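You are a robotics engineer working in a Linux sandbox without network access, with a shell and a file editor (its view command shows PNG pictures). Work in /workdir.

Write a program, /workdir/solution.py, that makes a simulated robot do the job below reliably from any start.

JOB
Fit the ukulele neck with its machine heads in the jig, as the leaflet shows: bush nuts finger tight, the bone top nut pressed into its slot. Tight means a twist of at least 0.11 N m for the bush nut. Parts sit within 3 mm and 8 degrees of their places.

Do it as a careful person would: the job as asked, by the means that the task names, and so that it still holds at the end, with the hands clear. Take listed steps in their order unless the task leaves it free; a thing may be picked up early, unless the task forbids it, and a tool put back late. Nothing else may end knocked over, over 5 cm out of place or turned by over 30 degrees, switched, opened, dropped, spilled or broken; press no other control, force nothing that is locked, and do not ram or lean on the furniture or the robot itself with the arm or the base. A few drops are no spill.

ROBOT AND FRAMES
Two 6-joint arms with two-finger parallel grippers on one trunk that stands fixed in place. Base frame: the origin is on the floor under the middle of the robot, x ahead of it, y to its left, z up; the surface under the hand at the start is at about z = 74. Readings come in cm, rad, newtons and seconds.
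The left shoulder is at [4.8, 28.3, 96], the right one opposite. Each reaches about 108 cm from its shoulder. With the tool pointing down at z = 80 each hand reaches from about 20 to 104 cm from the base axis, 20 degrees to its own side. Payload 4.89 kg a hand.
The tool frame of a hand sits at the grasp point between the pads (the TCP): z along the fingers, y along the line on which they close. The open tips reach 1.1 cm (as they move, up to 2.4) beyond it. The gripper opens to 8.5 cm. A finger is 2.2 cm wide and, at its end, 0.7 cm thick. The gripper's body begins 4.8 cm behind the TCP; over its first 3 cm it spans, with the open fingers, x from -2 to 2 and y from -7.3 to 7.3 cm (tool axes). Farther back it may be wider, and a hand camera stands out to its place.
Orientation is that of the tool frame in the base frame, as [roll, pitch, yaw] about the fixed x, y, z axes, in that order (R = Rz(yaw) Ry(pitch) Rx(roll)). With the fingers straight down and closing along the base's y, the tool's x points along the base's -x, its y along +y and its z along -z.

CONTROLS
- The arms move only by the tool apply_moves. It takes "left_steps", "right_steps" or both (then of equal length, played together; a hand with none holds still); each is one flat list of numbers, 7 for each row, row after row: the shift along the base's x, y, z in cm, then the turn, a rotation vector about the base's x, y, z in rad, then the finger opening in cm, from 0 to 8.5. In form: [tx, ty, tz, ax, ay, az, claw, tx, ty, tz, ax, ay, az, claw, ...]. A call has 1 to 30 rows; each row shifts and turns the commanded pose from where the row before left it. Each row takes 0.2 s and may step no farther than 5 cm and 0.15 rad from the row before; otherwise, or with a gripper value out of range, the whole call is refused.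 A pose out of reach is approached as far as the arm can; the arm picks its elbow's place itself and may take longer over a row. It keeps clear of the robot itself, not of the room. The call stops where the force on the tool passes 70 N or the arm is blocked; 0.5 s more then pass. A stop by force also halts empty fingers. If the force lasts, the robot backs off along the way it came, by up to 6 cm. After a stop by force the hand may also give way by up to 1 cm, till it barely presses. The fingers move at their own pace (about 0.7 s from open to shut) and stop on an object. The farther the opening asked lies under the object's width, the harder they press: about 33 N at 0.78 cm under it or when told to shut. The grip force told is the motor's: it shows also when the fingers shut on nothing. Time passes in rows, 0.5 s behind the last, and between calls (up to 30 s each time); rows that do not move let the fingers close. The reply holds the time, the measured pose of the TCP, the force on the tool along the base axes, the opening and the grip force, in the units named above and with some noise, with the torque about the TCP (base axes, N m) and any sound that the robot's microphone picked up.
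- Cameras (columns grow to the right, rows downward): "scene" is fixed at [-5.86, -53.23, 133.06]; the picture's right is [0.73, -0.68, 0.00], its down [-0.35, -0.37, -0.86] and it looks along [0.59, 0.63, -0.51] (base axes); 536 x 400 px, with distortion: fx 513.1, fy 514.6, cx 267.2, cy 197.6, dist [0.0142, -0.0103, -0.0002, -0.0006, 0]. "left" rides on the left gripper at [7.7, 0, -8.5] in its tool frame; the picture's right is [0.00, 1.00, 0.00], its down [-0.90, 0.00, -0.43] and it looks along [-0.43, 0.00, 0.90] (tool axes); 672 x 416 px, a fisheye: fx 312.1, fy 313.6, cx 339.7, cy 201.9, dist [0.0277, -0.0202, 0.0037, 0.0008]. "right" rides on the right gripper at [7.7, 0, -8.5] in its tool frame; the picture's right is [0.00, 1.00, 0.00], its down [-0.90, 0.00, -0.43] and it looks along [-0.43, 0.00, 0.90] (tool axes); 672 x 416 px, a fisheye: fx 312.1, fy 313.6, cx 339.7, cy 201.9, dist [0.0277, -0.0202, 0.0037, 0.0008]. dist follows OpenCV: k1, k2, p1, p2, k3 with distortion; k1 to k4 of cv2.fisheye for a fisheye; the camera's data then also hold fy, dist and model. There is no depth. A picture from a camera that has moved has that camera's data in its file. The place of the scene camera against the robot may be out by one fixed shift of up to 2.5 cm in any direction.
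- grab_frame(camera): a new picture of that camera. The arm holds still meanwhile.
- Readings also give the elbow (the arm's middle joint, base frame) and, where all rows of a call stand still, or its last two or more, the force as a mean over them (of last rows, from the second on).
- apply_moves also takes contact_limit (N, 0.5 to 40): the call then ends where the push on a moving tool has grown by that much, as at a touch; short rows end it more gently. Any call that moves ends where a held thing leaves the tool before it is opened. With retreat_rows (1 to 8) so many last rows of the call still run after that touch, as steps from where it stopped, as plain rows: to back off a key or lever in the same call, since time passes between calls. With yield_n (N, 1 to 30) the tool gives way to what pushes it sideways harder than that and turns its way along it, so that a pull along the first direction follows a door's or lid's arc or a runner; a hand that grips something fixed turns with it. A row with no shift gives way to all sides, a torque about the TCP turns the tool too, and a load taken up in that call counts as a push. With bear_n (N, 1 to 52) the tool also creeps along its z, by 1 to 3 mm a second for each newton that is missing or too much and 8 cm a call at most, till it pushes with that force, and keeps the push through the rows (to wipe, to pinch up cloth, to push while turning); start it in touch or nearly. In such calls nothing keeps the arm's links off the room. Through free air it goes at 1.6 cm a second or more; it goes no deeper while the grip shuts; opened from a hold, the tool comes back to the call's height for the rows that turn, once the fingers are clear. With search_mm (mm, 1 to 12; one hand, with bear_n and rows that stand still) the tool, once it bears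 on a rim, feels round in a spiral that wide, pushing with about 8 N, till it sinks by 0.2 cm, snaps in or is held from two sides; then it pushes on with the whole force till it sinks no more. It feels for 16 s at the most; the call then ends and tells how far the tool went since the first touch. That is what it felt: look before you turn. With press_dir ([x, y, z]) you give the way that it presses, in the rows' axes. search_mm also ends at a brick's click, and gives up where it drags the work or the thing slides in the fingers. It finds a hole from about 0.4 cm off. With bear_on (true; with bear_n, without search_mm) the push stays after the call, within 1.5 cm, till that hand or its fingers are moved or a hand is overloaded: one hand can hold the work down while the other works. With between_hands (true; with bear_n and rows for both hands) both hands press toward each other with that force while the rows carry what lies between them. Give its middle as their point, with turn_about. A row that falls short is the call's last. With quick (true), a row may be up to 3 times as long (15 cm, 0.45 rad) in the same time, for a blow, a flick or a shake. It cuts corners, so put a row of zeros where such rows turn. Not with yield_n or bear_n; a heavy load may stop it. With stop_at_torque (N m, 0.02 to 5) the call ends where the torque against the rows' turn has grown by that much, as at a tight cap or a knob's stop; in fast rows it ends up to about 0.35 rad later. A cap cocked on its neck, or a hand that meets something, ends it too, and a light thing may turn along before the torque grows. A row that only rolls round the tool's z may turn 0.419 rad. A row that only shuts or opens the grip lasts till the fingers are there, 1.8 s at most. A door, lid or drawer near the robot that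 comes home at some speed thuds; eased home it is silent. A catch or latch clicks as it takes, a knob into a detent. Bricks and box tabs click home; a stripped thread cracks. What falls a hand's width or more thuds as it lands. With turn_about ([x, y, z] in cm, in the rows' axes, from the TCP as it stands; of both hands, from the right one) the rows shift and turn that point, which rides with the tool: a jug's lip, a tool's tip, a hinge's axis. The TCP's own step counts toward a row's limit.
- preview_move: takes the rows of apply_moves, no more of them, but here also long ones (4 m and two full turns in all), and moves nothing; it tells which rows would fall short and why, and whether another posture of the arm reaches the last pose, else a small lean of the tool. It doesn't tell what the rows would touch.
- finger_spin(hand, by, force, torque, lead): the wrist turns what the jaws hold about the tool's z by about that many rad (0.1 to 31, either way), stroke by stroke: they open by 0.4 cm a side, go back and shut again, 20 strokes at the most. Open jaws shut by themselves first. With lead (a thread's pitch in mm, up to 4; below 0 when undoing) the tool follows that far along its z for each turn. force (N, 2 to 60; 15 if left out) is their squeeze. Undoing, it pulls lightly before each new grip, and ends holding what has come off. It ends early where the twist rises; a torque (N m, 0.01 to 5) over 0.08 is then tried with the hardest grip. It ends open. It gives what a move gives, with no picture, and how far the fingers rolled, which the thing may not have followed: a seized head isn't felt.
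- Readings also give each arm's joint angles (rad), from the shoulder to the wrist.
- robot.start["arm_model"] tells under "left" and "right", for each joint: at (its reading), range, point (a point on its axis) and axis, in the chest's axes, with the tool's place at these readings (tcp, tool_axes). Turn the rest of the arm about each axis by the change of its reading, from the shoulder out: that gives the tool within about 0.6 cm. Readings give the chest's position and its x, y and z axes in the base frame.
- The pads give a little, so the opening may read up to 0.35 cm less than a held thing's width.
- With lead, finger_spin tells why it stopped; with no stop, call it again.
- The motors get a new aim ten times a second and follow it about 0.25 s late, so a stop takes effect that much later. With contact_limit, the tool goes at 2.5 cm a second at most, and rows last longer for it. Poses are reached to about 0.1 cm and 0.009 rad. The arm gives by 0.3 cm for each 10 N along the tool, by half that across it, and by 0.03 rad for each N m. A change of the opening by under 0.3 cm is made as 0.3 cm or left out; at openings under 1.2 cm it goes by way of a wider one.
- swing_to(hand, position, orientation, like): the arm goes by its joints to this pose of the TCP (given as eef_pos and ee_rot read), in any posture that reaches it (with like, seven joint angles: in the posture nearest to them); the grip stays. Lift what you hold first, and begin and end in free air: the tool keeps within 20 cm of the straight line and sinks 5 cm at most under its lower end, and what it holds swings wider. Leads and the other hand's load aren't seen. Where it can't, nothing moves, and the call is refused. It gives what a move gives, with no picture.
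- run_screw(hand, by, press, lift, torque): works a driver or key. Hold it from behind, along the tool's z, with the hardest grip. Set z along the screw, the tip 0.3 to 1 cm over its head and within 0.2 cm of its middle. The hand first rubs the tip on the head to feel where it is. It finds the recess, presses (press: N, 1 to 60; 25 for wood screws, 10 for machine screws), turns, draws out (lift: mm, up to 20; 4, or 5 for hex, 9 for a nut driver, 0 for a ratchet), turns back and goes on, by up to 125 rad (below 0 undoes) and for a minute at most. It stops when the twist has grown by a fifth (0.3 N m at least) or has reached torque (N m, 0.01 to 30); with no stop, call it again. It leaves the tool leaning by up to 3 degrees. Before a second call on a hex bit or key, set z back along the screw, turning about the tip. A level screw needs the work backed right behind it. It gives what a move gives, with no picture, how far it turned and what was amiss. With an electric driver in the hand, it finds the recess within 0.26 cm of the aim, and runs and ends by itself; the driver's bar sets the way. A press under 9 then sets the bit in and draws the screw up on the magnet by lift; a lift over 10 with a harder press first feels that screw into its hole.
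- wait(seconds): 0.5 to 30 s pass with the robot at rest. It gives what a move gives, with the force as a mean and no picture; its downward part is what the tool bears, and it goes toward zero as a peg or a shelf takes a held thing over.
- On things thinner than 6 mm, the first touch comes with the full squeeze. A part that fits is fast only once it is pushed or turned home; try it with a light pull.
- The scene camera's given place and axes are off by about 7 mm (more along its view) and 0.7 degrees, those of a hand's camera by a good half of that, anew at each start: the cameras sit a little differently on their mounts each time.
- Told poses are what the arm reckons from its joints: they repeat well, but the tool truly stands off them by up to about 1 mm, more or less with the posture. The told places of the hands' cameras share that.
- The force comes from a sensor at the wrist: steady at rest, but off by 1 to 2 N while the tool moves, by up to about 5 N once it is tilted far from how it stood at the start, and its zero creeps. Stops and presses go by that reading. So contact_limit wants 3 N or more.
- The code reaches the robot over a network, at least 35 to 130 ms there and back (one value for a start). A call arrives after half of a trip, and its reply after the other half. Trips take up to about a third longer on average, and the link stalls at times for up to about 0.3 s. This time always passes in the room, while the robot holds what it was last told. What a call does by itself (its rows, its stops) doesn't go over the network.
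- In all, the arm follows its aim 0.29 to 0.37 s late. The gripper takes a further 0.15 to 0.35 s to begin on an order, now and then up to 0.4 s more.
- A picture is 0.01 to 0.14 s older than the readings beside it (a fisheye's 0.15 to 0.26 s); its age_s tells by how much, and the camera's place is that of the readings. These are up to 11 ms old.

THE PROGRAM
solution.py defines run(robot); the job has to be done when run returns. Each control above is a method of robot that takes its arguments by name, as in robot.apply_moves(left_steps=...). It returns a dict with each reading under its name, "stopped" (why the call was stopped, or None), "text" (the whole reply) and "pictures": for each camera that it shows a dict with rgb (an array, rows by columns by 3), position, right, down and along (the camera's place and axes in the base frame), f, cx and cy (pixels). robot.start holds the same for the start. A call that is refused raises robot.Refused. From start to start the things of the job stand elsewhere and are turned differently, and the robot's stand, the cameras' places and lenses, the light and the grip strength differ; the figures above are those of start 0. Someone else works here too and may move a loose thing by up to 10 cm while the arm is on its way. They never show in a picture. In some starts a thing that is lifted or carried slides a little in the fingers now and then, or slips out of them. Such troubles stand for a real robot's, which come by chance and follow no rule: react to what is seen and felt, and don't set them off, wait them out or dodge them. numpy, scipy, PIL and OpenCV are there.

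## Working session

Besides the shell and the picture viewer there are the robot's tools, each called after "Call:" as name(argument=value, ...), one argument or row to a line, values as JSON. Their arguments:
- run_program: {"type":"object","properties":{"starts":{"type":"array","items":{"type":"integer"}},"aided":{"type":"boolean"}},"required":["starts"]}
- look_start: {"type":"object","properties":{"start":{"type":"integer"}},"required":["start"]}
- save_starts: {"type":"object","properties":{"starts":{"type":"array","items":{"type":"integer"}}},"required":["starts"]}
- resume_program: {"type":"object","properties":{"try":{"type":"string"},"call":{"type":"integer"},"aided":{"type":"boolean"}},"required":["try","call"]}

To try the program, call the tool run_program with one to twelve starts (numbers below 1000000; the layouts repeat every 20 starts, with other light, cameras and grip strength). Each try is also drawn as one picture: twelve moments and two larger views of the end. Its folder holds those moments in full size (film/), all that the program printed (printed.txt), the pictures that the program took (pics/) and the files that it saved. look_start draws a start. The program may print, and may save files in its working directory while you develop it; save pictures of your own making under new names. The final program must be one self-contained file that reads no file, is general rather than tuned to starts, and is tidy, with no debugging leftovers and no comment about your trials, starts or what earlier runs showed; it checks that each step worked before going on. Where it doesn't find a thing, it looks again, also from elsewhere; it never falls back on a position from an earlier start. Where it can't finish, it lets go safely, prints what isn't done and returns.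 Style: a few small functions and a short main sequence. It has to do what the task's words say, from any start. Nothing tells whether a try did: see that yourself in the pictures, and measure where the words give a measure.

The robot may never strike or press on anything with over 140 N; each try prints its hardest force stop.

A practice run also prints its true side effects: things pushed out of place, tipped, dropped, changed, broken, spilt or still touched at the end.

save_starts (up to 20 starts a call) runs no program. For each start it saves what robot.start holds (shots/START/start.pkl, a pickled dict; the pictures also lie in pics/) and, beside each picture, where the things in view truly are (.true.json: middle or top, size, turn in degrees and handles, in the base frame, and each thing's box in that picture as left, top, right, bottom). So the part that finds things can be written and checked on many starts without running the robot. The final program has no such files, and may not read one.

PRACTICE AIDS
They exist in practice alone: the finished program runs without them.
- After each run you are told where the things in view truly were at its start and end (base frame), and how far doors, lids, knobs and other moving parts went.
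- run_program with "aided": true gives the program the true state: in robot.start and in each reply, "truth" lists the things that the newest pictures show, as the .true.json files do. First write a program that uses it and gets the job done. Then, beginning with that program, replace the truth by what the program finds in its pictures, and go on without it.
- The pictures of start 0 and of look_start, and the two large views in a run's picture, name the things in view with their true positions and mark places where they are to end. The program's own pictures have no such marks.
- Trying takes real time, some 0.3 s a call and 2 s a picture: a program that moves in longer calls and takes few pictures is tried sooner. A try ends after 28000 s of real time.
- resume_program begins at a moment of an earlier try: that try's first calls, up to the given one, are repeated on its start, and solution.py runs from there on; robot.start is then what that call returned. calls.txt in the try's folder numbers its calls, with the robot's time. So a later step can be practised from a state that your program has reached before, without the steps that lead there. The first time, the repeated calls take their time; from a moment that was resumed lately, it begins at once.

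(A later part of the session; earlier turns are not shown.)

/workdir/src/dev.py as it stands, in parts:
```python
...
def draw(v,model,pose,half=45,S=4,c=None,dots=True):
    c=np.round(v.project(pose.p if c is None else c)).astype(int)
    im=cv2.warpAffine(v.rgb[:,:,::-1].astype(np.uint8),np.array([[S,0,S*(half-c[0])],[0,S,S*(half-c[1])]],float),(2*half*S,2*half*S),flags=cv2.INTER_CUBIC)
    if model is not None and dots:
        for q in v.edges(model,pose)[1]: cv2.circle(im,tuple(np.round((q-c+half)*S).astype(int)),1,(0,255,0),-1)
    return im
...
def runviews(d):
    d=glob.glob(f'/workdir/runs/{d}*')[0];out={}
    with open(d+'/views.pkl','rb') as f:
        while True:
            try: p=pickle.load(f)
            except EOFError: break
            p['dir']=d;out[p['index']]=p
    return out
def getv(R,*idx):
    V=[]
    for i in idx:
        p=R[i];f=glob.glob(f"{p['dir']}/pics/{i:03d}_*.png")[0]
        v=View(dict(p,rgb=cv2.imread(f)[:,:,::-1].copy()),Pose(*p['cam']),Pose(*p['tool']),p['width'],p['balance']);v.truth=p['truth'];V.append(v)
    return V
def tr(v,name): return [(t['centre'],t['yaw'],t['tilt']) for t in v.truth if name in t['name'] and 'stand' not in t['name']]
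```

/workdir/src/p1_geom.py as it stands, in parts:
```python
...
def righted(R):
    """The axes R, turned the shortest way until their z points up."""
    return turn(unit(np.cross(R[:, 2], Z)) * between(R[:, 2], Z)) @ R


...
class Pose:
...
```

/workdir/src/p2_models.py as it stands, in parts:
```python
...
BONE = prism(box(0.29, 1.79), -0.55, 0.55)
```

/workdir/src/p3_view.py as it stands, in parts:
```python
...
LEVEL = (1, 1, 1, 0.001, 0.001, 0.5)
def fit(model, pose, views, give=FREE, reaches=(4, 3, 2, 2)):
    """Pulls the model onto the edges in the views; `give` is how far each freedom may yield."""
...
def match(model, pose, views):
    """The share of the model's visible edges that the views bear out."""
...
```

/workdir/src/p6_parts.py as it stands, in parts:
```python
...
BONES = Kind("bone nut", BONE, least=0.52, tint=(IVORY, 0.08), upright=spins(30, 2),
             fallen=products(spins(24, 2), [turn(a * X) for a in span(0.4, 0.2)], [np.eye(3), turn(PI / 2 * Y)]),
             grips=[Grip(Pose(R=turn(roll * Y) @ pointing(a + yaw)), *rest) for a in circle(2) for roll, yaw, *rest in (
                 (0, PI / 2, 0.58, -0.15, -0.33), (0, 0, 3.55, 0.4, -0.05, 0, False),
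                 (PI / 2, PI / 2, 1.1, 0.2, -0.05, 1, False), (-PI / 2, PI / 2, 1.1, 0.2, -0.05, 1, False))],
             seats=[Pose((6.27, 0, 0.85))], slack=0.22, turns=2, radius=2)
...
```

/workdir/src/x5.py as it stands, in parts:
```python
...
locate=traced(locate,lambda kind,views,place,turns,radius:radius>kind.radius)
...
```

```bash
cd /workdir/src; cat p8_neck.py x5.py dev.py
```

```text
# ---------------------------------------------------------------- the neck

NECK_SEAT = Pose(2.48 * Z)
NECK_GRIPS = [Pose((14.5, 0, tip_length(4) - 0.35), pointing(yaw)) for yaw in (PI, 0)]


def locate_neck(views, guess):
    turns = products([turn(a * Z) @ guess.R for a in span(0.06, 0.03)], [turn(a * Y) for a in span(0.09, 0.03)],
                     [turn(a * X) for a in span(0.24, 0.24)])
    quality, neck = search(NECK, views, [Pose(guess.p, R) for R in turns], shifts(1.2, 0.15, span(1.5, 0.3)))
    if quality < 0.4:
        raise Setback("the neck isn't found")
    return neck


def take_neck(bench, guess):
    """Grips the neck at its centre of weight."""
    hand = bench.use(bench.right)
    neck = locate_neck(hand.hover(guess(6 * X), HOVER + 3), guess)
    grip = min(NECK_GRIPS, key=lambda grip: abs(hand.wrist(neck * grip)) > WRIST)
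    take(bench, hand, neck * grip, 3.95, 0.6, gap=2.5)
    hand.kind, hand.held = None, hand.pose.inverse * neck
    hand.held.p[1] = -hand.held.R[1] @ at_height(grip.p, 0)
    bench.neck_rest = bench.neck_rest or neck


def carry_neck(bench, goal):
    """Brings the neck level and high above a pose, turning it in front of the jig."""
    hand, height = bench.right, bench.jig.p[2] + 6.4
    neck = hand.pose * hand.held
    way = [Pose(at_height(neck.p, height), neck.R), Pose(at_height(neck.p, height), turn(neck.yaw * Z))]
    if abs(wrap(neck.yaw - goal.yaw)) > 0.4:
        way += [Pose(at_height(bench.jig((14.5, -18, 0)), height), turn(yaw * Z)) * Pose(-14.5 * X) for yaw in (neck.yaw, goal.yaw)]
    for pose in way + [Pose(at_height(goal.p, height), turn(goal.yaw * Z))]:
        hand.go(pose * hand.held.inverse, 1.5, 0.07)
        if hand.width < 3:
            raise Setback("the neck has slipped out")


def look_beside(bench):
    """Two views of the pockets from the side away from the heel."""
    return bench.left.look_from([bench.jig * Pose((-2, 0, 11.8), pointing(yaw)) for yaw in (-0.8, 0.8)])


def lower_neck(bench, goal):
    """Brings the holes over the posts under the left hand's eye and lowers the neck onto them."""
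    hand = bench.right
    for _ in range(4):
        neck = locate_neck(look_beside(bench), hand.pose * hand.held)
        hand.held = hand.pose.inverse * neck
        off = goal.inverse * neck
        hand.settle((goal + 3.4 * Z) * hand.held.inverse)
        if norm(off.p[:2]) < 0.15 and norm(turn_of(off.R)) < 0.02:
            break
    tool = goal * hand.held.inverse
    if hand.feel(-2.4 * Z, 0.2) > 0.3 + 1.0:
        return False
    for aside in [(0, 0)] + ring(0.08, 4) + ring(0.16, 6):
        hand.settle(Pose(at_height(tool.p + at_height(aside, 0), hand.pose.p[2] + 0.15), tool.R))
        if hand.feel((tool.p[2] - 0.3 - hand.pose.p[2]) * Z, 0.1) < 0.55:
            return True
    return False


def put_neck_back(bench):
    hand = bench.right
    hand.rise(HOVER)
    bench.left.park()
    carry_neck(bench, bench.neck_rest)
    hand.feel((TABLE + 1.2 - (hand.pose * hand.held).p[2]) * Z, 0.25)
    hand.let_go(2.2)


def fit_neck(bench):
    """Puts the neck on the posts; true once it is seen there."""
    bench.inspect()
    if bench.neck is not None:
        return True
    guess = find_neck(bench.views)
    guess = locate_neck(nearest(bench.views, guess(5 * X), 5), guess)
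    if norm((guess.p - bench.jig.p)[:2]) < 9:
        take_neck(bench, guess)
        put_neck_back(bench)
        raise Setback("the neck lay askew on the jig")
    if fill(bench, HEADS):
        views = look_beside(bench)
        jig = search(JIG, views, [bench.jig], shifts(0.2, 0.1), LEVEL)[1]
        posts = [fit(HEAD, jig * seat, views, (1, 1, 0.001, 0.001, 0.001, 0.5)).p for seat in HEADS.seats]
        take_neck(bench, guess)
        goal = Pose(np.mean(posts, 0), jig.R) * NECK_SEAT
        carry_neck(bench, goal)
        if not lower_neck(bench, goal):
            put_neck_back(bench)
            raise Setback("the neck caught on the posts")
        bench.right.let_go(2.2)
        bench.left.rise(HOVER + 10)
    return False


# ---------------------------------------------------------------- tightening and pressing

TWIST = 0.17
PRESS = 26


def tighten(bench):
    """Turns the next loose nut on; true once all have reached the torque and sit on their washers."""
    hand, views = bench.left, bench.inspect()
    for k, seat in enumerate(bench.seats(NUTS)):
        nut = seated(NUTS, views, seat)
        if nut is None:
            return fill(bench, NUTS) and False
        high = (nut.p - seat.p)[2] > 0.25
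        if k in bench.turned_home and not high:
            continue
        tool = min((Pose(at_height(seat.p, nut.p[2] + tip_length(1.6) - 0.15), pointing(nut.yaw + a)) for a in circle(6)),
                   key=lambda tool: abs(hand.wrist(tool)))
        hand.claw = 2.7
        hand.travel(Pose(at_height(tool.p, HOVER), tool.R))
        hand.settle(tool + 2.2 * Z, 0.07)
        hand.feel(-2.2 * Z, 0.3)
        hand.settle(tool)
        if k in bench.turned_home:
            bench.turned_home.remove(k)
            hand.spin(-5, 1.0)
        elif hand.spin(31, TWIST):
            bench.turned_home.add(k)
        hand.let_go(0.3)
        return False
    return True


# ---------------------------------------------------------------- the job

def recover(bench):
    """Puts down whatever is still held and raises the hands."""
    for hand in (bench.left, bench.right):
        if hand.held is not None and hand.width > 0.3 and hand.claw == 0:
            hand.rise(HOVER + 1.5)
            if hand.kind is None:
                put_neck_back(bench)
            else:
                set_down(bench, hand, hand.kind)
        hand.held = None
        hand.rise(HOVER + 2)
        hand.claw = OPEN


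def persist(bench, step, tries):
    """Repeats a step until it finds its work done, looking over the table anew after each setback."""
    for _ in range(tries):
        try:
            if bench.stale:
                recover(bench)
                bench.survey()
            if step(bench):
                return True
        except (Setback, bench.left.robot.Refused) as setback:
            print(f"Trying again: {setback}")
            bench.stale = True
    return False


STEPS = (("machine heads into the jig", partial(fill, kind=HEADS), 24), ("neck onto the posts", fit_neck, 14),
         ("washers onto the posts", partial(fill, kind=WASHERS), 22), ("bush nuts onto the posts", partial(fill, kind=NUTS), 24),
         ("bush nuts tight", tighten, 28), ("bone nut into its slot", partial(fill, kind=BONES), 12))


def run(robot):
    bench = Bench(robot)
    for k, (name, step, tries) in enumerate(STEPS):
        if not persist(bench, step, tries):
            print("Not done:", "; ".join(name for name, *_ in STEPS[k:]))
            break
        print("Done:", name)
    recover(bench)
    bench.left.park()
    bench.right.park()


# ---- dev logging
import pickle, time, os, traceback
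np.set_printoptions(suppress=True,precision=2,linewidth=250)
Pose.__repr__=lambda s:f"<{s.p.round(2)} y{np.degrees(s.yaw):.1f} t{np.degrees(s.tilt):.1f}>"
Kind.__repr__=lambda s:s.name
Grip.__repr__=lambda s:f"grip{s.width}"
Hand.__repr__=lambda s:s.side
Bench.__repr__=lambda s:''
View.__repr__=lambda s:f"#{s.index}"
DEV=dict(calls=0,time=0,truth=[],views=[],pics=0,t0=time.time())
def log(*a):
    with open('log.txt','a') as f: print(f"[{DEV['calls']} {DEV['time']:.0f}s]",*a,file=f)
def short(x):
    if isinstance(x,(float,np.floating)): return f"{x:.2f}"
    if isinstance(x,(list,tuple)): return '['+','.join(map(short,x))+']' if len(x)<8 else f'[{len(x)}]'
    return repr(x) if not isinstance(x,np.bool_) else str(x)
def traced(f,when=lambda *a,**k:True,args=True):
    def g(*a,**k):
        try: r=f(*a,**k)
        except Exception as e:
            log(f.__name__,*(map(short,a) if args else ()),'RAISED',repr(e)[:200]);raise
        if when(*a,**k): log(f.__name__,*(map(short,a) if args else ()),'->',short(r))
        return r
    return g
def tr(name): return ' '.join(f"{t['centre']}y{t['yaw']:.0f}t{t['tilt']:.0f}" for t in DEV['truth'] if name in t['name'] and 'stand' not in t['name'])
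_view=View.__init__
def _init(self,picture,camera,tool=None,width=None,balance=0):
    _view(self,picture,camera,tool,width,balance);self.index=picture.get('index')
    if tool is not None:
        with open('views.pkl','ab') as f: pickle.dump(dict({k:picture[k] for k in('f','fy','cx','cy','dist','index')},cam=(camera.p,camera.R),tool=(tool.p,tool.R),width=width,balance=balance,truth=[t for t in picture['truth'] if any(n in t['name'] for n in('machine','bush','bone','ukulele'))]),f)
View.__init__=_init
_search=search
def search(model,views,poses,shifts,give=FREE,keep=6):
    r=_search(model,views,poses,shifts,give,keep);who=traceback.extract_stack(limit=2)[0].name
    if who=='seated': DEV.setdefault('seat',[]).append(f"{r[0]:.2f}{(poses[0].inverse*r[1]).p}")
    elif who!='locate': log('   search',who,short(views),short(r))
    return r
_seated=seated
def seated(kind,views,seat):
    r=_seated(kind,views,seat);log('   seated',kind,DEV['seat'].pop(),r is not None);return r
locate=traced(locate,lambda kind,views,place,turns,radius:radius>kind.radius)
for n in('choose_grasp','take','check_hold','insert','set_down','lower_neck','take_neck','put_neck_back'): globals()[n]=traced(globals()[n],args=n in('take','set_down'))
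Hand.feel=traced(Hand.feel);Hand.spin=traced(Hand.spin);Bench.free_spot=traced(Bench.free_spot);Bench.survey=traced(Bench.survey)
_inspect=Bench.inspect
def inspect(self):
    r=_inspect(self);log('INSPECT',self.jig,self.neck and self.jig.inverse*self.neck,'truth neck',tr('ukulele neck'),f"real {time.time()-DEV['t0']:.0f}");return r
Bench.inspect=inspect
def watch(robot):
    def wrap_call(name):
        f=getattr(robot,name)
        def g(**k):
            r=f(**k);DEV['calls']+=1;DEV['time']=r.get('time',DEV['time'])
            if name=='grab_frame':
                DEV['truth']=r.get('truth',[]);r['pictures'][k['camera']].update(index=DEV['calls'],truth=DEV['truth'])
            heard=[l for l in r['text'].split('\n') if l.startswith('heard')] if name!='grab_frame' else []
            if heard or r['stopped'] and 'as much as was asked' not in r['stopped']: log('   !!',name,r['stopped'],heard)
            if name=='finger_spin': log('   spin',[l for l in r['text'].split('\n') if not l.startswith(('left_j','left_el','right_','chest','left j'))])
            return r
        setattr(robot,name,g)
    for name in('apply_moves','grab_frame','finger_spin'): wrap_call(name)
_run=run
def run(robot):
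    watch(robot)
    try: _run(robot)
    finally: log('END',f"real {time.time()-DEV['t0']:.0f}")
import sys,glob,pickle,time,os
os.environ['OMP_NUM_THREADS']='1';os.environ['OPENBLAS_NUM_THREADS']='1'
for f in sorted(glob.glob('/workdir/src/p[0-9]_*.py')): exec(compile(open(f).read(),f,'exec'))
from vt import tile
np.set_printoptions(suppress=True,precision=3,linewidth=200)
Pose.__repr__=lambda s:f"<{s.p.round(2)} yaw {np.degrees(s.yaw):.1f} tilt {np.degrees(s.tilt):.1f}>"
def loadrun(d):
    LOG,TR=pickle.load(open(d+'/log.pkl','rb'))
    fs=sorted(f for f in glob.glob(d+'/pics/*.png') if '/000_' not in f)
    assert len(fs)==len(LOG)
    for f,p in zip(fs,LOG):
        p['file']=f;p['tool']=Pose(p['p'],p['R']);p['told']=Pose(p['position'],Rotation.from_matrix(np.array([p['right'],p['down'],p['along']]).T).as_matrix())
        p['rgb']=cv2.imread(f)[:,:,::-1].copy()
    if os.path.exists(d+'/mount.pkl'): M={k:Pose(*v) for k,v in pickle.load(open(d+'/mount.pkl','rb')).items()}
    else:
        M={}
        for side in('left','right'):
            ps=[p for p in LOG if p['side']==side and p['tag']=='survey'];q,M[side]=camera_mount(ps,ps[0]['tool'].inverse*ps[0]['told']);print(d,side,round(q,2),M[side].p,np.degrees(Rotation.from_matrix(M[side].R).as_euler('xyz')))
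        pickle.dump({k:(m.p,m.R) for k,m in M.items()},open(d+'/mount.pkl','wb'))
    for p in LOG: p['mount']=M[p['side']]
    return LOG,TR
def view(p): return View(p,p['tool']*p['mount'],p['tool'],p['width'])
def groups(LOG,name):
    ps=[p for p in LOG if p['tag']==name];return [ps[i:i+3] for i in range(0,len(ps),3)]
def draw(v,model,pose,half=45,S=4,c=None,dots=True):
    c=np.round(v.project(pose.p if c is None else c)).astype(int)
    im=cv2.warpAffine(v.rgb[:,:,::-1].astype(np.uint8),np.array([[S,0,S*(half-c[0])],[0,S,S*(half-c[1])]],float),(2*half*S,2*half*S),flags=cv2.INTER_CUBIC)
    if model is not None and dots:
        for q in v.edges(model,pose)[1]: cv2.circle(im,tuple(np.round((q-c+half)*S).astype(int)),1,(0,255,0),-1)
    return im
def flat(v,pose,x0,x1,y0,y1,z=0,res=.02,grid=1):
    xs=np.arange(x0,x1,res);ys=np.arange(y1,y0,-res);P=pose(np.stack([*np.meshgrid(xs,ys),np.full((len(ys),len(xs)),z)],-1))
    im=v.sample(v.project(P),np.ascontiguousarray(v.rgb[:,:,::-1]).astype(np.uint8))
    if grid:
        o=im.copy()
        for a in np.arange(np.ceil(x0),x1,grid): k=int(round((a-x0)/res));cv2.line(o,(k,0),(k,9999),(255,255,0),1);cv2.putText(im,'%g'%a,(k+1,10),0,.35,(0,0,255),1)
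        for a in np.arange(np.ceil(y0),y1,grid): k=int(round((y1-a)/res));cv2.line(o,(0,k),(9999,k),(255,255,0),1);cv2.putText(im,'%g'%a,(0,k-1),0,.35,(0,0,255),1)
        im=cv2.addWeighted(im,.8,o,.2,0)
    return im
def fitdims(f,D,S,cols=range(6),iters=4):
    D=np.array(D,float)
    for it in range(iters):
        A=[];b=[];m=f(D);dm=[]
        for e in np.eye(len(D)):
            for h in(1e-4,-1e-4):
                m2=f(D+h*e)
                if m2.shape==m.shape: dm.append((m2[:,:3]-m[:,:3])/h);break
        for s in S:
            V,P=s;s[1]=P=fit(m,P,V,reaches=(3,2));JD=[];JP=[];o=[];W=P(m[:,:3])
            for v in V:
                pts,px,n,l=v.edges(m,P)
                if not len(pts): continue
                idx=[np.argmin(norm(W-p)) for p in pts];off,c=v.nearest_edge(px,n,2.5);w=np.sqrt(l*c**2/(c**2+9)/(1+(off/.7)**2))
                sl=((v.project(pts[:,None]+.01*np.eye(3))-px[:,None])*n[:,None]).sum(-1)*100
                JP.append(np.hstack([sl,np.cross(pts-P.p,sl)])*w[:,None]);JD.append(np.array([((d[idx]@P.R.T)*sl).sum(1) for d in dm]).T*w[:,None]);o.append(off*w)
            JP,JD,o=map(np.concatenate,(JP,JD,o));JP=JP[:,list(cols)]
            K=lambda B:B-JP@np.linalg.lstsq(JP,B,rcond=1e-4)[0];A.append(K(JD));b.append(K(o))
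        D=D+np.linalg.lstsq(np.vstack(A+[np.eye(len(D))*10]),np.r_[np.concatenate(b),np.zeros(len(D))],rcond=None)[0]
    print('D',D,np.array([match(f(D),P,V) for V,P in S]));return D
def loadv(f): return [View(d,Pose(*d['cam']),Pose(*d['tool']),d['width']) for d in pickle.load(open(f,'rb'))]
def survey(s):
    d=glob.glob(f'/workdir/runs/02[56]_start{20+s}')[0];V=loadv(d+'/survey.pkl')
    for G in(V[:6],V[6:]):
        b=table_tint([dict(rgb=v.rgb) for v in G])
        for v in G: v.balance=b
    return V,pickle.load(open(d+'/truth.pkl','rb'))[0]
JIGS=[(64,9.6),(64,9.6),(64,14.6),(69,14.6),(74,19.6),(69,14.6),(74,9.6),(69,9.6),(69,4.6),(69,19.6),(64,9.6),(64,4.6),(69,19.6),(74,19.6),(74,14.6),(74,24.6),(64,14.6),(64,14.6),(74,14.6),(69,9.6)]
import warnings;warnings.simplefilter('ignore')

class Fake: pass
def fakebench(s,views):
    b=Bench.__new__(Bench);b.views=views;b.jig=Pose((*JIGS[s],75.2),turn(-PI/2*Z));b.blocked=[];b.neck=None
    for side,y in(('left',42),('right',-42)):
        h=Hand.__new__(Hand);h.base=np.array([6,y,0.]);h.side=side;setattr(b,side,h)
    return b
def drawgrasp(v,K,P,tool,w,half=70,S=2):
    im=draw(v,K.model,P,half,S);c=np.round(v.project(P.p)).astype(int)
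    for sg in(1,-1):
        t=tip_length(w);q=tool(np.array([(-1.1,sg*w/2,t),(1.1,sg*w/2,t),(1.1,sg*(w/2+.7),t),(-1.1,sg*(w/2+.7),t)]))
        cv2.polylines(im,[np.int32((v.project(q)-c+half)*S)],True,(255,0,255),1)
    a,b=np.int32((v.project(tool(np.array([(0,0,t),(2,0,t)])))-c+half)*S);cv2.line(im,tuple(a),tuple(b),(0,255,255),1)
    return im
def runviews(d):
    d=glob.glob(f'/workdir/runs/{d}*')[0];out={}
    with open(d+'/views.pkl','rb') as f:
        while True:
            try: p=pickle.load(f)
            except EOFError: break
            p['dir']=d;out[p['index']]=p
    return out
def getv(R,*idx):
    V=[]
    for i in idx:
        p=R[i];f=glob.glob(f"{p['dir']}/pics/{i:03d}_*.png")[0]
        v=View(dict(p,rgb=cv2.imread(f)[:,:,::-1].copy()),Pose(*p['cam']),Pose(*p['tool']),p['width'],p['balance']);v.truth=p['truth'];V.append(v)
    return V
def tr(v,name): return [(t['centre'],t['yaw'],t['tilt']) for t in v.truth if name in t['name'] and 'stand' not in t['name']]
```

```bash
cd /workdir/runs; ls | tail -8; d=027_start20; ls $d; ls $d/pics | wc -l; ls $d/pics | head -8; grep -E "INSPECT|END|survey" $d/log.txt | cut -c1-60,150-260 | awk '{print $1,$2,$3,$NF}' | tr '\n' ';'; echo; head -30 $d/calls.txt | cut -c1-200
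```

```text
026_start34
026_start35
026_start36
026_start37
026_start38
026_start39
027_start20
027_start25
calls.txt
film
film.png
log.txt
pics
printed.txt
solution.py
views.pkl
424
000_left.json
000_left.png
000_right.json
000_right.png
000_scene.json
000_scene.png
003_right.json
003_right.png
[27 32s] search 9.;[27 32s] survey None;[33 48s] INSPECT trut;[71 137s] INSPECT tru;[100 198s] INSPECT tr;[148 284s] INSPECT tr;[179 347s] INSPECT tr;[185 357s] INSPECT tr;[191 371s] INSPECT tr;[235 466s] INSPECT <[-0.03;[241 476s] INSPECT <[-0.03;[269 531s] INSPECT <[-0.02;[298 588s] INSPECT <[-0.03;[340 660s] INSPECT 0.08;[380 729s] INSPECT 0.09;[386 739s] INSPECT 0.08;[413 803s] INSPECT <[0.07;[441 860s] INSPECT <[0.08;[468 912s] INSPECT <[0.08;[538 1062s] survey None;[544 1077s] INSPECT <[0.07;[578 1142s] INSPECT <[0.09;[584 1152s] INSPECT <[0.07;[602 1250s] INSPECT 0.0;[616 1342s] INSPECT <[-0.;[631 1384s] INSPECT <[0.01;[646 1476s] INSPECT <[-0.0;[660 1566s] INSPECT <[0.01;[674 1608s] INSPECT <[0.02;[688 1698s] INSPECT <[-0.0;[706 1795s] INSPECT 0.0;[720 1837s] INSPECT <[-0.0;[733 1926s] INSPECT <[-0.;[749 2019s] INSPECT <[0.01;[763 2061s] INSPECT <[-0.0;[769 2072s] INSPECT <[-0.0;[797 2160s] INSPECT <[-0.;[834 2230s] INSPECT <[0.03;[837 2239s] END 3532;
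1 2.7 s apply_moves
2 4.9 s apply_moves
3 4.9 s grab_frame
4 6.9 s apply_moves
5 6.9 s grab_frame
6 8.9 s apply_moves
7 8.9 s grab_frame
8 11.1 s apply_moves
9 11.2 s grab_frame
10 13.1 s apply_moves
11 13.2 s grab_frame
12 15.1 s apply_moves
13 15.2 s grab_frame
14 16.9 s apply_moves
15 19.4 s apply_moves
16 21.2 s apply_moves
17 21.2 s grab_frame
18 23.4 s apply_moves
19 23.4 s grab_frame
20 25.4 s apply_moves
21 25.4 s grab_frame
22 27.6 s apply_moves
23 27.6 s grab_frame
24 29.6 s apply_moves
25 29.7 s grab_frame
26 31.8 s apply_moves
27 31.9 s grab_frame
28 39.2 s apply_moves
29 39.2 s grab_frame
30 43.4 s apply_moves
```

```bash
cd /workdir/runs; sed -n 1,75p 027_start20/log.txt | cut -c1-260
```

```text
[13 15s]    search camera_mount [#3] [0.88,<[-0.13 -0.1  -0.29] y0.4 t0.2>]
[27 32s]    search camera_mount [#17] [0.87,<[ 0.3   0.04 -0.2 ] y-0.1 t0.1>]
[27 32s]    search survey [#23,#9,#25,#21] [0.85,<[64.06  9.68 75.12] y-89.9 t0.0>]
[27 32s] survey  -> None
[33 48s]    search inspect [#29,#31,#33] [0.19,<[63.88  9.96 78.11] y-90.0 t0.0>]
[33 48s]    search inspect [#29,#31,#33] [0.81,<[63.97  9.59 75.26] y-89.9 t0.0>]
[33 48s] INSPECT <[63.97  9.59 75.26] y-89.9 t0.0> None truth neck [41.0, -5.2, 76.7]y-90t0 real 79
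[33 48s]    seated machine head 0.22[-0.06 -0.09 -0.69] False
[33 48s]    seated machine head 0.23[-0.04 -0.01 -0.64] False
[33 48s]    seated machine head 0.23[-0.05 -0.02 -0.6 ] False
[33 48s]    seated machine head 0.24[-0.09  0.13 -0.79] False
[39 76s] locate machine head [#35,#37,#39] array([50.88, 16.07, 73.95]) [168] 1.80 -> [0.69,<[50.85 16.05 74.06] y31.3 t0.0>]
[39 76s] choose_grasp -> [<[50.85 16.05 77.79] y31.3 t180.0>,<[0.   0.   3.73] y-0.0 t180.0>,grip0.95,True]
[42 87s] feel left array([-0.06, -0.03, -3.63]) 0.50 -> 0.04
[44 91s] feel left array([ 0. ,  0. , -2.5]) 0.25 -> 0.01
[45 93s] take  left <[50.85 16.05 77.79] y31.3 t180.0> 0.95 1.05 -> None
[48 100s]    search check_hold [#48] [0.64,<[0.01 0.   3.76] y-0.6 t180.0>]
[48 100s]    search check_hold [#48] [0.41,<[-0.67  0.    4.86] y-1.2 t177.9>]
[48 100s] check_hold -> True
[51 105s] feel left array([-0. , -0. , -1.5]) 0.25 -> -0.04
[61 119s] feel left array([-0.  , -0.  , -1.22]) 0.10 -> 0.12
[61 119s] insert -> True
[71 137s]    search inspect [#67,#69,#71] [0.23,<[64.    9.62 78.3 ] y-90.3 t0.0>]
[71 137s]    search inspect [#67,#69,#71] [0.74,<[63.99  9.6  75.28] y-89.9 t0.0>]
[71 137s] INSPECT <[63.99  9.6  75.28] y-89.9 t0.0> None truth neck [41.0, -5.2, 76.7]y-90t0 real 194
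[71 137s]    seated machine head 0.61[ 0.03 -0.    0.03] True
[71 137s]    seated machine head 0.21[-0.01 -0.01 -0.65] False
[71 137s]    seated machine head 0.25[-0.04 -0.01 -0.62] False
[71 137s]    seated machine head 0.23[-0.08  0.11 -0.78] False
[77 148s] locate machine head [#73,#75,#77] array([48.42,  0.16, 74.07]) [168] 1.80 -> [0.69,<[48.37  0.16 74.06] y29.7 t0.0>]
[77 148s] choose_grasp -> [<[48.37  0.16 77.78] y29.7 t180.0>,<[ 0.   -0.    3.73] y-0.0 t180.0>,grip0.95,True]
[79 158s] feel left array([-0.06,  0.02, -3.73]) 0.50 -> -0.03
[81 162s] feel left array([-0. ,  0. , -2.5]) 0.25 -> -0.02
[82 164s] take  left <[48.37  0.16 77.78] y29.7 t180.0> 0.95 1.05 -> None
[85 171s]    search check_hold [#85] [0.51,<[0.04 0.   3.65] y-0.0 t180.0>]
[85 171s]    search check_hold [#85] [0.33,<[-0.81  0.    4.77] y-0.8 t173.6>]
[85 171s] check_hold -> True
[88 176s] feel left array([-0. , -0. , -1.5]) 0.25 -> 0.06
[90 180s] feel left array([-0.  , -0.  , -1.19]) 0.10 -> 0.13
[90 180s] insert -> True
[100 198s]    search inspect [#96,#98,#100] [0.24,<[64.02  9.59 78.25] y-90.1 t0.0>]
[100 198s]    search inspect [#96,#98,#100] [0.66,<[63.99  9.61 75.23] y-89.9 t0.1>]
[100 198s] INSPECT <[63.99  9.61 75.23] y-89.9 t0.1> None truth neck [41.0, -5.2, 76.7]y-90t0 real 261
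[100 198s]    seated machine head 0.60[ 0.04 -0.03  0.04] True
[100 198s]    seated machine head 0.65[-0.01 -0.06  0.05] True
[100 198s]    seated machine head 0.25[-0.03 -0.04 -0.59] False
[100 198s]    seated machine head 0.24[-0.09  0.13 -0.83] False
[106 209s] locate machine head [#102,#104,#106] array([51.17, 25.08, 73.96]) [168] 1.80 -> [0.69,<[51.1  25.05 74.09] y145.1 t0.0>]
[106 209s] choose_grasp -> [<[51.1  25.05 77.82] y85.1 t180.0>,<[0.   0.   3.73] y-60.0 t180.0>,grip0.95,True]
[108 218s] feel left array([-0.12,  0.  , -3.64]) 0.50 -> -0.03
[110 222s] feel left array([-0. , -0. , -2.5]) 0.25 -> 0.00
[111 224s] take  left <[51.1  25.05 77.82] y85.1 t180.0> 0.95 1.05 -> None
[114 232s]    search check_hold [#114] [0.51,<[0.06 0.   3.69] y-59.0 t180.0>]
[114 232s]    search check_hold [#114] [0.37,<[-0.17 -0.    4.75] y-62.1 t169.8>]
[114 232s] check_hold -> True
[117 238s] feel left array([-0. , -0. , -1.5]) 0.25 -> 0.03
[120 242s] feel left array([-0.  , -0.  , -1.25]) 0.10 -> 0.82
[125 249s] feel left array([-0.  , -0.  , -1.22]) 0.10 -> 0.83
[130 256s] feel left array([-0.  , -0.  , -1.23]) 0.10 -> 0.87
[135 262s] feel left array([-0.  , -0.  , -1.24]) 0.10 -> 0.82
[138 268s] feel left array([-0.  , -0.  , -1.31]) 0.10 -> 0.36
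[138 268s] insert -> True
[148 284s]    search inspect [#144,#146,#148] [0.25,<[64.03  9.64 78.22] y-90.3 t0.1>]
[148 284s]    search inspect [#144,#146,#148] [0.62,<[63.98  9.6  75.24] y-89.9 t0.1>]
[148 284s] INSPECT <[63.98  9.6  75.24] y-89.9 t0.1> None truth neck [41.0, -5.2, 76.7]y-90t0 real 367
[148 284s]    seated machine head 0.62[ 0.04 -0.02  0.01] True
[148 284s]    seated machine head 0.65[-0.01 -0.04  0.03] True
[148 284s]    seated machine head 0.63[-0.03  0.02  0.01] True
[148 284s]    seated machine head 0.21[-0.06  0.12 -0.78] False
[154 295s] locate machine head [#150,#152,#154] array([61.17, 22.1 , 73.99]) [168] 1.80 -> [0.66,<[61.17 22.04 74.08] y144.4 t0.0>]
[154 295s] choose_grasp -> [<[61.19 22.24 77.81] y84.4 t180.0>,<[-0.2   0.    3.73] y-60.0 t180.0>,grip0.95,True]
[156 304s] feel left array([-0.  ,  0.11, -3.7 ]) 0.50 -> -0.00
[158 308s] feel left array([-0. ,  0. , -2.5]) 0.25 -> -0.02
[159 310s] take  left <[61.19 22.24 77.81] y84.4 t180.0> 0.95 1.05 -> None
[162 318s]    search check_hold [#162] [0.49,<[-0.2  -0.    3.71] y-59.5 t180.0>]
```

```bash
cd /workdir/src; python3 - <<'E'
from dev import *
for d in ('027_start20','027_start25'):
    R=runviews(d); dd=R[next(iter(R))]['dir']
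    fs=sorted(int(os.path.basename(f).split('_')[0]) for f in glob.glob(dd+'/pics/*.png'))
    print(len(R),len(fs)); print([i for i in R if i not in fs][:40]); print([i for i in fs if i not in R][:40])
E
grep -c grab ../runs/027_start25/calls.txt; grep -n "bone\|insert\|set_down" ../runs/027_start25/log.txt | tail -30 | cut -c1-220
```

```text
209 212
[5, 7, 9, 11, 17, 19, 21, 23, 31, 33, 39, 67, 69, 71, 73, 75, 77, 85, 96, 98, 100, 102, 104, 106, 114, 144, 146, 148, 150, 152, 154, 162, 181, 183, 185, 187, 189, 191, 194, 196]
[0, 0, 0, 6, 8, 10, 15, 20, 22, 32, 40, 43, 45, 60, 83, 86, 88, 90, 93, 95, 105, 118, 121, 123, 125, 128, 130, 140, 173, 182, 184, 193, 207, 210, 212, 218, 221, 223, 225, 228]
342 345
[5, 7, 9, 11, 17, 19, 21, 23, 31, 33, 39, 47, 49, 51, 53, 55, 57, 63, 65, 67, 69, 73, 75, 77, 79, 81, 91, 107, 109, 111, 115, 117, 126, 155, 157, 159, 161, 163, 165, 173]
[0, 0, 0, 6, 8, 10, 15, 20, 22, 32, 40, 43, 45, 48, 59, 64, 66, 68, 76, 78, 80, 85, 87, 90, 92, 95, 98, 100, 102, 131, 133, 135, 137, 140, 142, 153, 187, 189, 191, 193]
342
34:[101 208s] insert -> True
55:[149 296s] insert -> True
73:[178 355s] insert -> True
91:[213 420s] insert -> True
144:[362 675s] insert -> True
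161:[395 737s] insert -> True
178:[427 798s] insert -> True
195:[462 862s] insert -> True
218:[497 939s] insert -> True
235:[525 994s] insert -> True
252:[560 1058s] insert -> True
269:[588 1112s] insert -> True
382:[840 2121s]    seated bone nut 0.33[0.11 0.2  0.01] False
383:[846 2147s] locate bone nut [#842,#844,#846] array([ 62.88, -12.49,  74.54]) [270] 2.60 -> [0.70,<[ 62.88 -12.55  74.6 ] y174.6 t0.0>]
391:[886 2217s]    seated bone nut 0.34[ 0.12 -0.   -0.01] False
392:[892 2244s] locate bone nut [#888,#890,#892] array([ 62.89, -12.51,  74.52]) [270] 2.60 -> [0.69,<[ 62.91 -12.53  74.61] y-5.5 t0.0>]
400:[934 2320s]    seated bone nut 0.34[ 0.11  0.17 -0.01] False
401:[940 2341s] locate bone nut [#936,#938,#940] array([ 62.87, -12.46,  74.52]) [270] 2.60 -> [0.69,<[ 62.87 -12.54  74.62] y174.5 t0.0>]
408:[955 2380s] set_down  left bone nut -> None
411:[962 2395s]    seated bone nut 0.33[ 0.11  0.22 -0.  ] False
412:[968 2405s] locate bone nut [#964,#966,#968] array([56.53, 14.45, 74.4 ]) [270] 2.60 -> [0.71,<[56.41 14.54 74.65] y151.0 t12.4>]
432:[1044 2518s] insert -> False
435:[1051 2532s] set_down  left bone nut -> None
438:[1058 2546s]    seated bone nut 0.33[0.11 0.19 0.01] False
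439:[1064 2557s] locate bone nut [#1060,#1062,#1064] array([56.55, 14.48, 74.4 ]) [270] 2.60 -> [0.74,<[56.66 14.62 74.61] y61.6 t0.0>]
449:[1083 2591s] insert -> True
```

```bash
cd /workdir/src; python3 - <<'E'
s=open('dev.py').read()
s=s.replace("""            p['dir']=d;out[p['index']]=p
    return out""","""            p['dir']=d;out[p['index']]=p
    fs=sorted((f for f in glob.glob(d+'/pics/*.png') if '/000_' not in f),key=lambda f:int(os.path.basename(f).split('_')[0]))
    if len(fs)!=len(out): print('WARNING pics',len(fs),'views',len(out))
    for f,k in zip(fs,sorted(out)): out[k]['file']=f
    return out""").replace("""f=glob.glob(f"{p['dir']}/pics/{i:03d}_*.png")[0]""","f=p['file']")
open('dev.py','w').write(s)
E
sed -n 378,460p ../runs/027_start25/log.txt | cut -c1-230; cat > t13.py <<'E'
from dev import *
R=runviews('027_start25')
V=getv(R,964,966,968)
print(tr(V[0],'bone'))
q,P=locate(BONES,V,np.array([56.53,14.45,74.4]),BONES.upright+BONES.fallen,2.6);print(q,P)
L=fit(BONE,Pose(P.p,righted(P.R)),V,LEVEL);print(match(BONE,L,V),L, match(BONE,P,V))
cv2.imwrite('../v/a.png',np.vstack([np.hstack([draw(v,BONE,Q,50,3) for v in V]) for Q in (P,L)]))
E
python3 t13.py
```

```text
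[834 2111s]    seated bush nut 0.60[-0.06 -0.02  0.01] True
[834 2111s]    seated bush nut 0.65[-0.04 -0.03  0.  ] True
[840 2121s]    search inspect [#836,#838,#840] [0.46,<[69.05 14.55 77.75] y-90.2 t0.0>]
[840 2121s] INSPECT <[69.01 14.59 75.31] y-90.0 t0.0> <[0.04 0.04 2.44] y-0.2 t0.0> truth neck [69.0, -0.2, 77.5]y-90t0 real 3310
[840 2121s]    seated bone nut 0.33[0.11 0.2  0.01] False
[846 2147s] locate bone nut [#842,#844,#846] array([ 62.88, -12.49,  74.54]) [270] 2.60 -> [0.70,<[ 62.88 -12.55  74.6 ] y174.6 t0.0>]
[846 2147s] choose_grasp -> [<[ 62.28 -12.49  76.51] y174.6 t180.0>,<[-0.6   0.    1.91] y-0.0 t180.0>,grip3.55,False]
[848 2158s] feel left array([-0.01,  0.05, -5.06]) 0.50 -> 0.01
[850 2162s] feel left array([ 0. , -0. , -2.5]) 0.25 -> 0.85
[851 2163s] take  left <[ 62.28 -12.49  76.51] y174.6 t180.0> 3.55 0.45 RAISED Setback('the fingers met something')
[880 2201s] survey  -> None
[886 2217s]    search inspect [#882,#884,#886] [0.47,<[69.04 14.56 77.75] y-90.3 t0.0>]
[886 2217s] INSPECT <[69.01 14.59 75.31] y-90.0 t0.0> <[0.03 0.03 2.44] y-0.2 t0.0> truth neck [69.0, -0.2, 77.5]y-90t0 real 3476
[886 2217s]    seated bone nut 0.34[ 0.12 -0.   -0.01] False
[892 2244s] locate bone nut [#888,#890,#892] array([ 62.89, -12.51,  74.52]) [270] 2.60 -> [0.69,<[ 62.91 -12.53  74.61] y-5.5 t0.0>]
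[892 2244s] choose_grasp -> [<[ 62.31 -12.48  76.52] y-5.5 t180.0>,<[0.6  0.   1.91] y-0.0 t180.0>,grip3.55,False]
[895 2258s] feel left array([ 0.09,  0.02, -4.99]) 0.50 -> 0.01
[898 2263s] feel left array([ 0. ,  0. , -2.5]) 0.25 -> 0.86
[899 2264s] take  left <[ 62.31 -12.48  76.52] y-5.5 t180.0> 3.55 0.45 RAISED Setback('the fingers met something')
[928 2305s] survey  -> None
[934 2320s]    search inspect [#930,#932,#934] [0.46,<[69.06 14.55 77.74] y-90.2 t0.0>]
[934 2320s] INSPECT <[69.01 14.59 75.31] y-90.0 t0.0> <[0.04 0.05 2.43] y-0.1 t0.0> truth neck [69.0, -0.2, 77.5]y-90t0 real 3642
[934 2320s]    seated bone nut 0.34[ 0.11  0.17 -0.01] False
[940 2341s] locate bone nut [#936,#938,#940] array([ 62.87, -12.46,  74.52]) [270] 2.60 -> [0.69,<[ 62.87 -12.54  74.62] y174.5 t0.0>]
[940 2341s] choose_grasp -> [<[ 62.08 -12.46  76.53] y-5.5 t180.0>,<[0.8  0.   1.91] y180.0 t180.0>,grip3.55,False]
[943 2354s] feel left array([-0.12,  0.05, -5.1 ]) 0.50 -> 0.04
[947 2361s] feel left array([ 0. , -0. , -2.5]) 0.25 -> -0.00
[948 2362s] take  left <[ 62.08 -12.46  76.53] y-5.5 t180.0> 3.55 0.45 -> None
[948 2362s] free_spot  left -0.00 -> <[56.5 14.5 74. ] y151.4 t180.0>
[952 2376s] feel left array([-0., -0., -4.]) 0.20 -> 1.65
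[955 2380s] set_down  left bone nut -> None
[962 2395s]    search inspect [#958,#960,#962] [0.46,<[69.03 14.54 77.74] y-90.2 t0.0>]
[962 2395s] INSPECT <[69.01 14.59 75.31] y-90.0 t0.0> <[0.04 0.02 2.44] y-0.2 t0.0> truth neck [69.0, -0.2, 77.5]y-90t0 real 3752
[962 2395s]    seated bone nut 0.33[ 0.11  0.22 -0.  ] False
[968 2405s] locate bone nut [#964,#966,#968] array([56.53, 14.45, 74.4 ]) [270] 2.60 -> [0.71,<[56.41 14.54 74.65] y151.0 t12.4>]
[968 2405s] choose_grasp -> [<[56.9  14.29 77.16] y61.1 t167.6>,<[ 0.   -0.    2.57] y-90.0 t180.0>,grip0.58,True]
[970 2412s] feel left array([-0.  , -0.03, -4.36]) 0.50 -> 0.06
[972 2416s] feel left array([-0.48,  0.25, -2.44]) 0.25 -> -0.00
[973 2418s] take  left <[56.9  14.29 77.16] y61.1 t167.6> 0.58 0.18 -> None
[976 2424s]    search check_hold [#976] [0.32,<[ 0.07 -0.    2.62] y-90.0 t180.0>]
[976 2424s]    search check_hold [#976] [0.37,<[-0.27 -0.    2.32] y-90.0 t174.2>]
[976 2424s] check_hold -> True
[979 2428s] feel left array([-0. , -0. , -1.5]) 0.25 -> 0.05
[988 2440s] feel left array([-0.  , -0.  , -1.26]) 0.10 -> 0.53
[993 2447s] feel left array([-0.  , -0.  , -1.26]) 0.10 -> 0.54
[996 2452s] feel left array([-0.  , -0.  , -1.26]) 0.10 -> 0.55
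[999 2456s] feel left array([-0.  , -0.  , -1.17]) 0.10 -> 0.52
[1002 2461s] feel left array([-0.  , -0.  , -1.19]) 0.10 -> 0.53
[1005 2466s] feel left array([-0.  , -0.  , -1.25]) 0.10 -> 0.54
[1016 2480s] feel left array([-0.  , -0.  , -1.24]) 0.10 -> 0.56
[1027 2494s] feel left array([-0.  , -0.  , -1.18]) 0.10 -> 0.60
[1031 2500s] feel left array([-0. , -0. , -1.3]) 0.10 -> 0.54
[1034 2505s] feel left array([-0.  , -0.  , -1.26]) 0.10 -> 0.43
[1043 2517s] feel left array([-0.  , -0.  , -1.31]) 0.10 -> 0.45
[1044 2518s] insert -> False
[1045 2520s] free_spot  left 0.00 -> <[56.5 14.5 74. ] y151.4 t180.0>
[1048 2527s] feel left array([-0., -0., -4.]) 0.20 -> 1.66
[1051 2532s] set_down  left bone nut -> None
[1058 2546s]    search inspect [#1054,#1056,#1058] [0.47,<[69.04 14.55 77.73] y-90.3 t0.1>]
[1058 2546s] INSPECT <[69.01 14.59 75.31] y-90.0 t0.0> <[0.04 0.03 2.43] y-0.2 t0.0> truth neck [69.0, -0.2, 77.5]y-90t0 real 3999
[1058 2546s]    seated bone nut 0.33[0.11 0.19 0.01] False
[1064 2557s] locate bone nut [#1060,#1062,#1064] array([56.55, 14.48, 74.4 ]) [270] 2.60 -> [0.74,<[56.66 14.62 74.61] y61.6 t0.0>]
[1064 2557s] choose_grasp -> [<[56.66 14.62 77.18] y151.6 t180.0>,<[0.   0.   2.57] y90.0 t180.0>,grip0.58,True]
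[1066 2565s] feel left array([-0.1 ,  0.04, -4.35]) 0.50 -> -0.03
[1068 2570s] feel left array([-0. , -0. , -2.5]) 0.25 -> 0.03
[1069 2571s] take  left <[56.66 14.62 77.18] y151.6 t180.0> 0.58 0.18 -> None
[1072 2575s]    search check_hold [#1072] [0.48,<[0.04 0.   2.57] y90.0 t180.0>]
[1072 2575s]    search check_hold [#1072] [0.52,<[-0.17  0.    3.5 ] y90.0 t159.0>]
[1072 2575s] check_hold -> True
[1075 2580s] feel left array([-0. , -0. , -1.5]) 0.25 -> 0.04
[1083 2591s] feel left array([-0. , -0. , -1.2]) 0.10 -> 0.30
[1083 2591s] insert -> True
[1084 2593s]    !! apply_moves None ['heard: snap']
[1094 2612s]    search inspect [#1090,#1092,#1094] [0.43,<[69.06 14.56 77.73] y-90.2 t0.0>]
[1094 2612s]    search inspect [#1090,#1092,#1094] [0.22,<[69.04 14.58 75.35] y-90.0 t0.0>]
[1094 2612s] INSPECT <[69.01 14.59 75.31] y-90.0 t0.0> None truth neck [69.0, -0.2, 77.5]y-90t0 real 4082
[1123 2651s] survey  -> None
[1129 2666s]    search inspect [#1125,#1127,#1129] [0.43,<[69.04 14.56 77.7 ] y-90.3 t0.0>]
[1129 2666s]    search inspect [#1125,#1127,#1129] [0.22,<[69.01 14.6  75.3 ] y-90.1 t0.0>]
[1129 2666s] INSPECT <[69.01 14.59 75.31] y-90.0 t0.0> None truth neck [69.0, -0.2, 77.5]y-90t0 real 4145
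[1158 2702s] survey  -> None
[1164 2718s]    search inspect [#1160,#1162,#1164] [0.42,<[69.03 14.54 77.73] y-90.3 t0.0>]
[1164 2718s]    search inspect [#1160,#1162,#1164] [0.22,<[69.   14.57 75.35] y-90.1 t0.0>]
[([56.5, 14.5, 74.6], -29.0, 0)]
0.7118517939942329 <[56.41 14.55 74.65] yaw 151.0 tilt 12.4>
0.652696385583751 <[56.52 14.49 74.64] yaw 151.0 tilt 0.0> 0.7118517939942329
```

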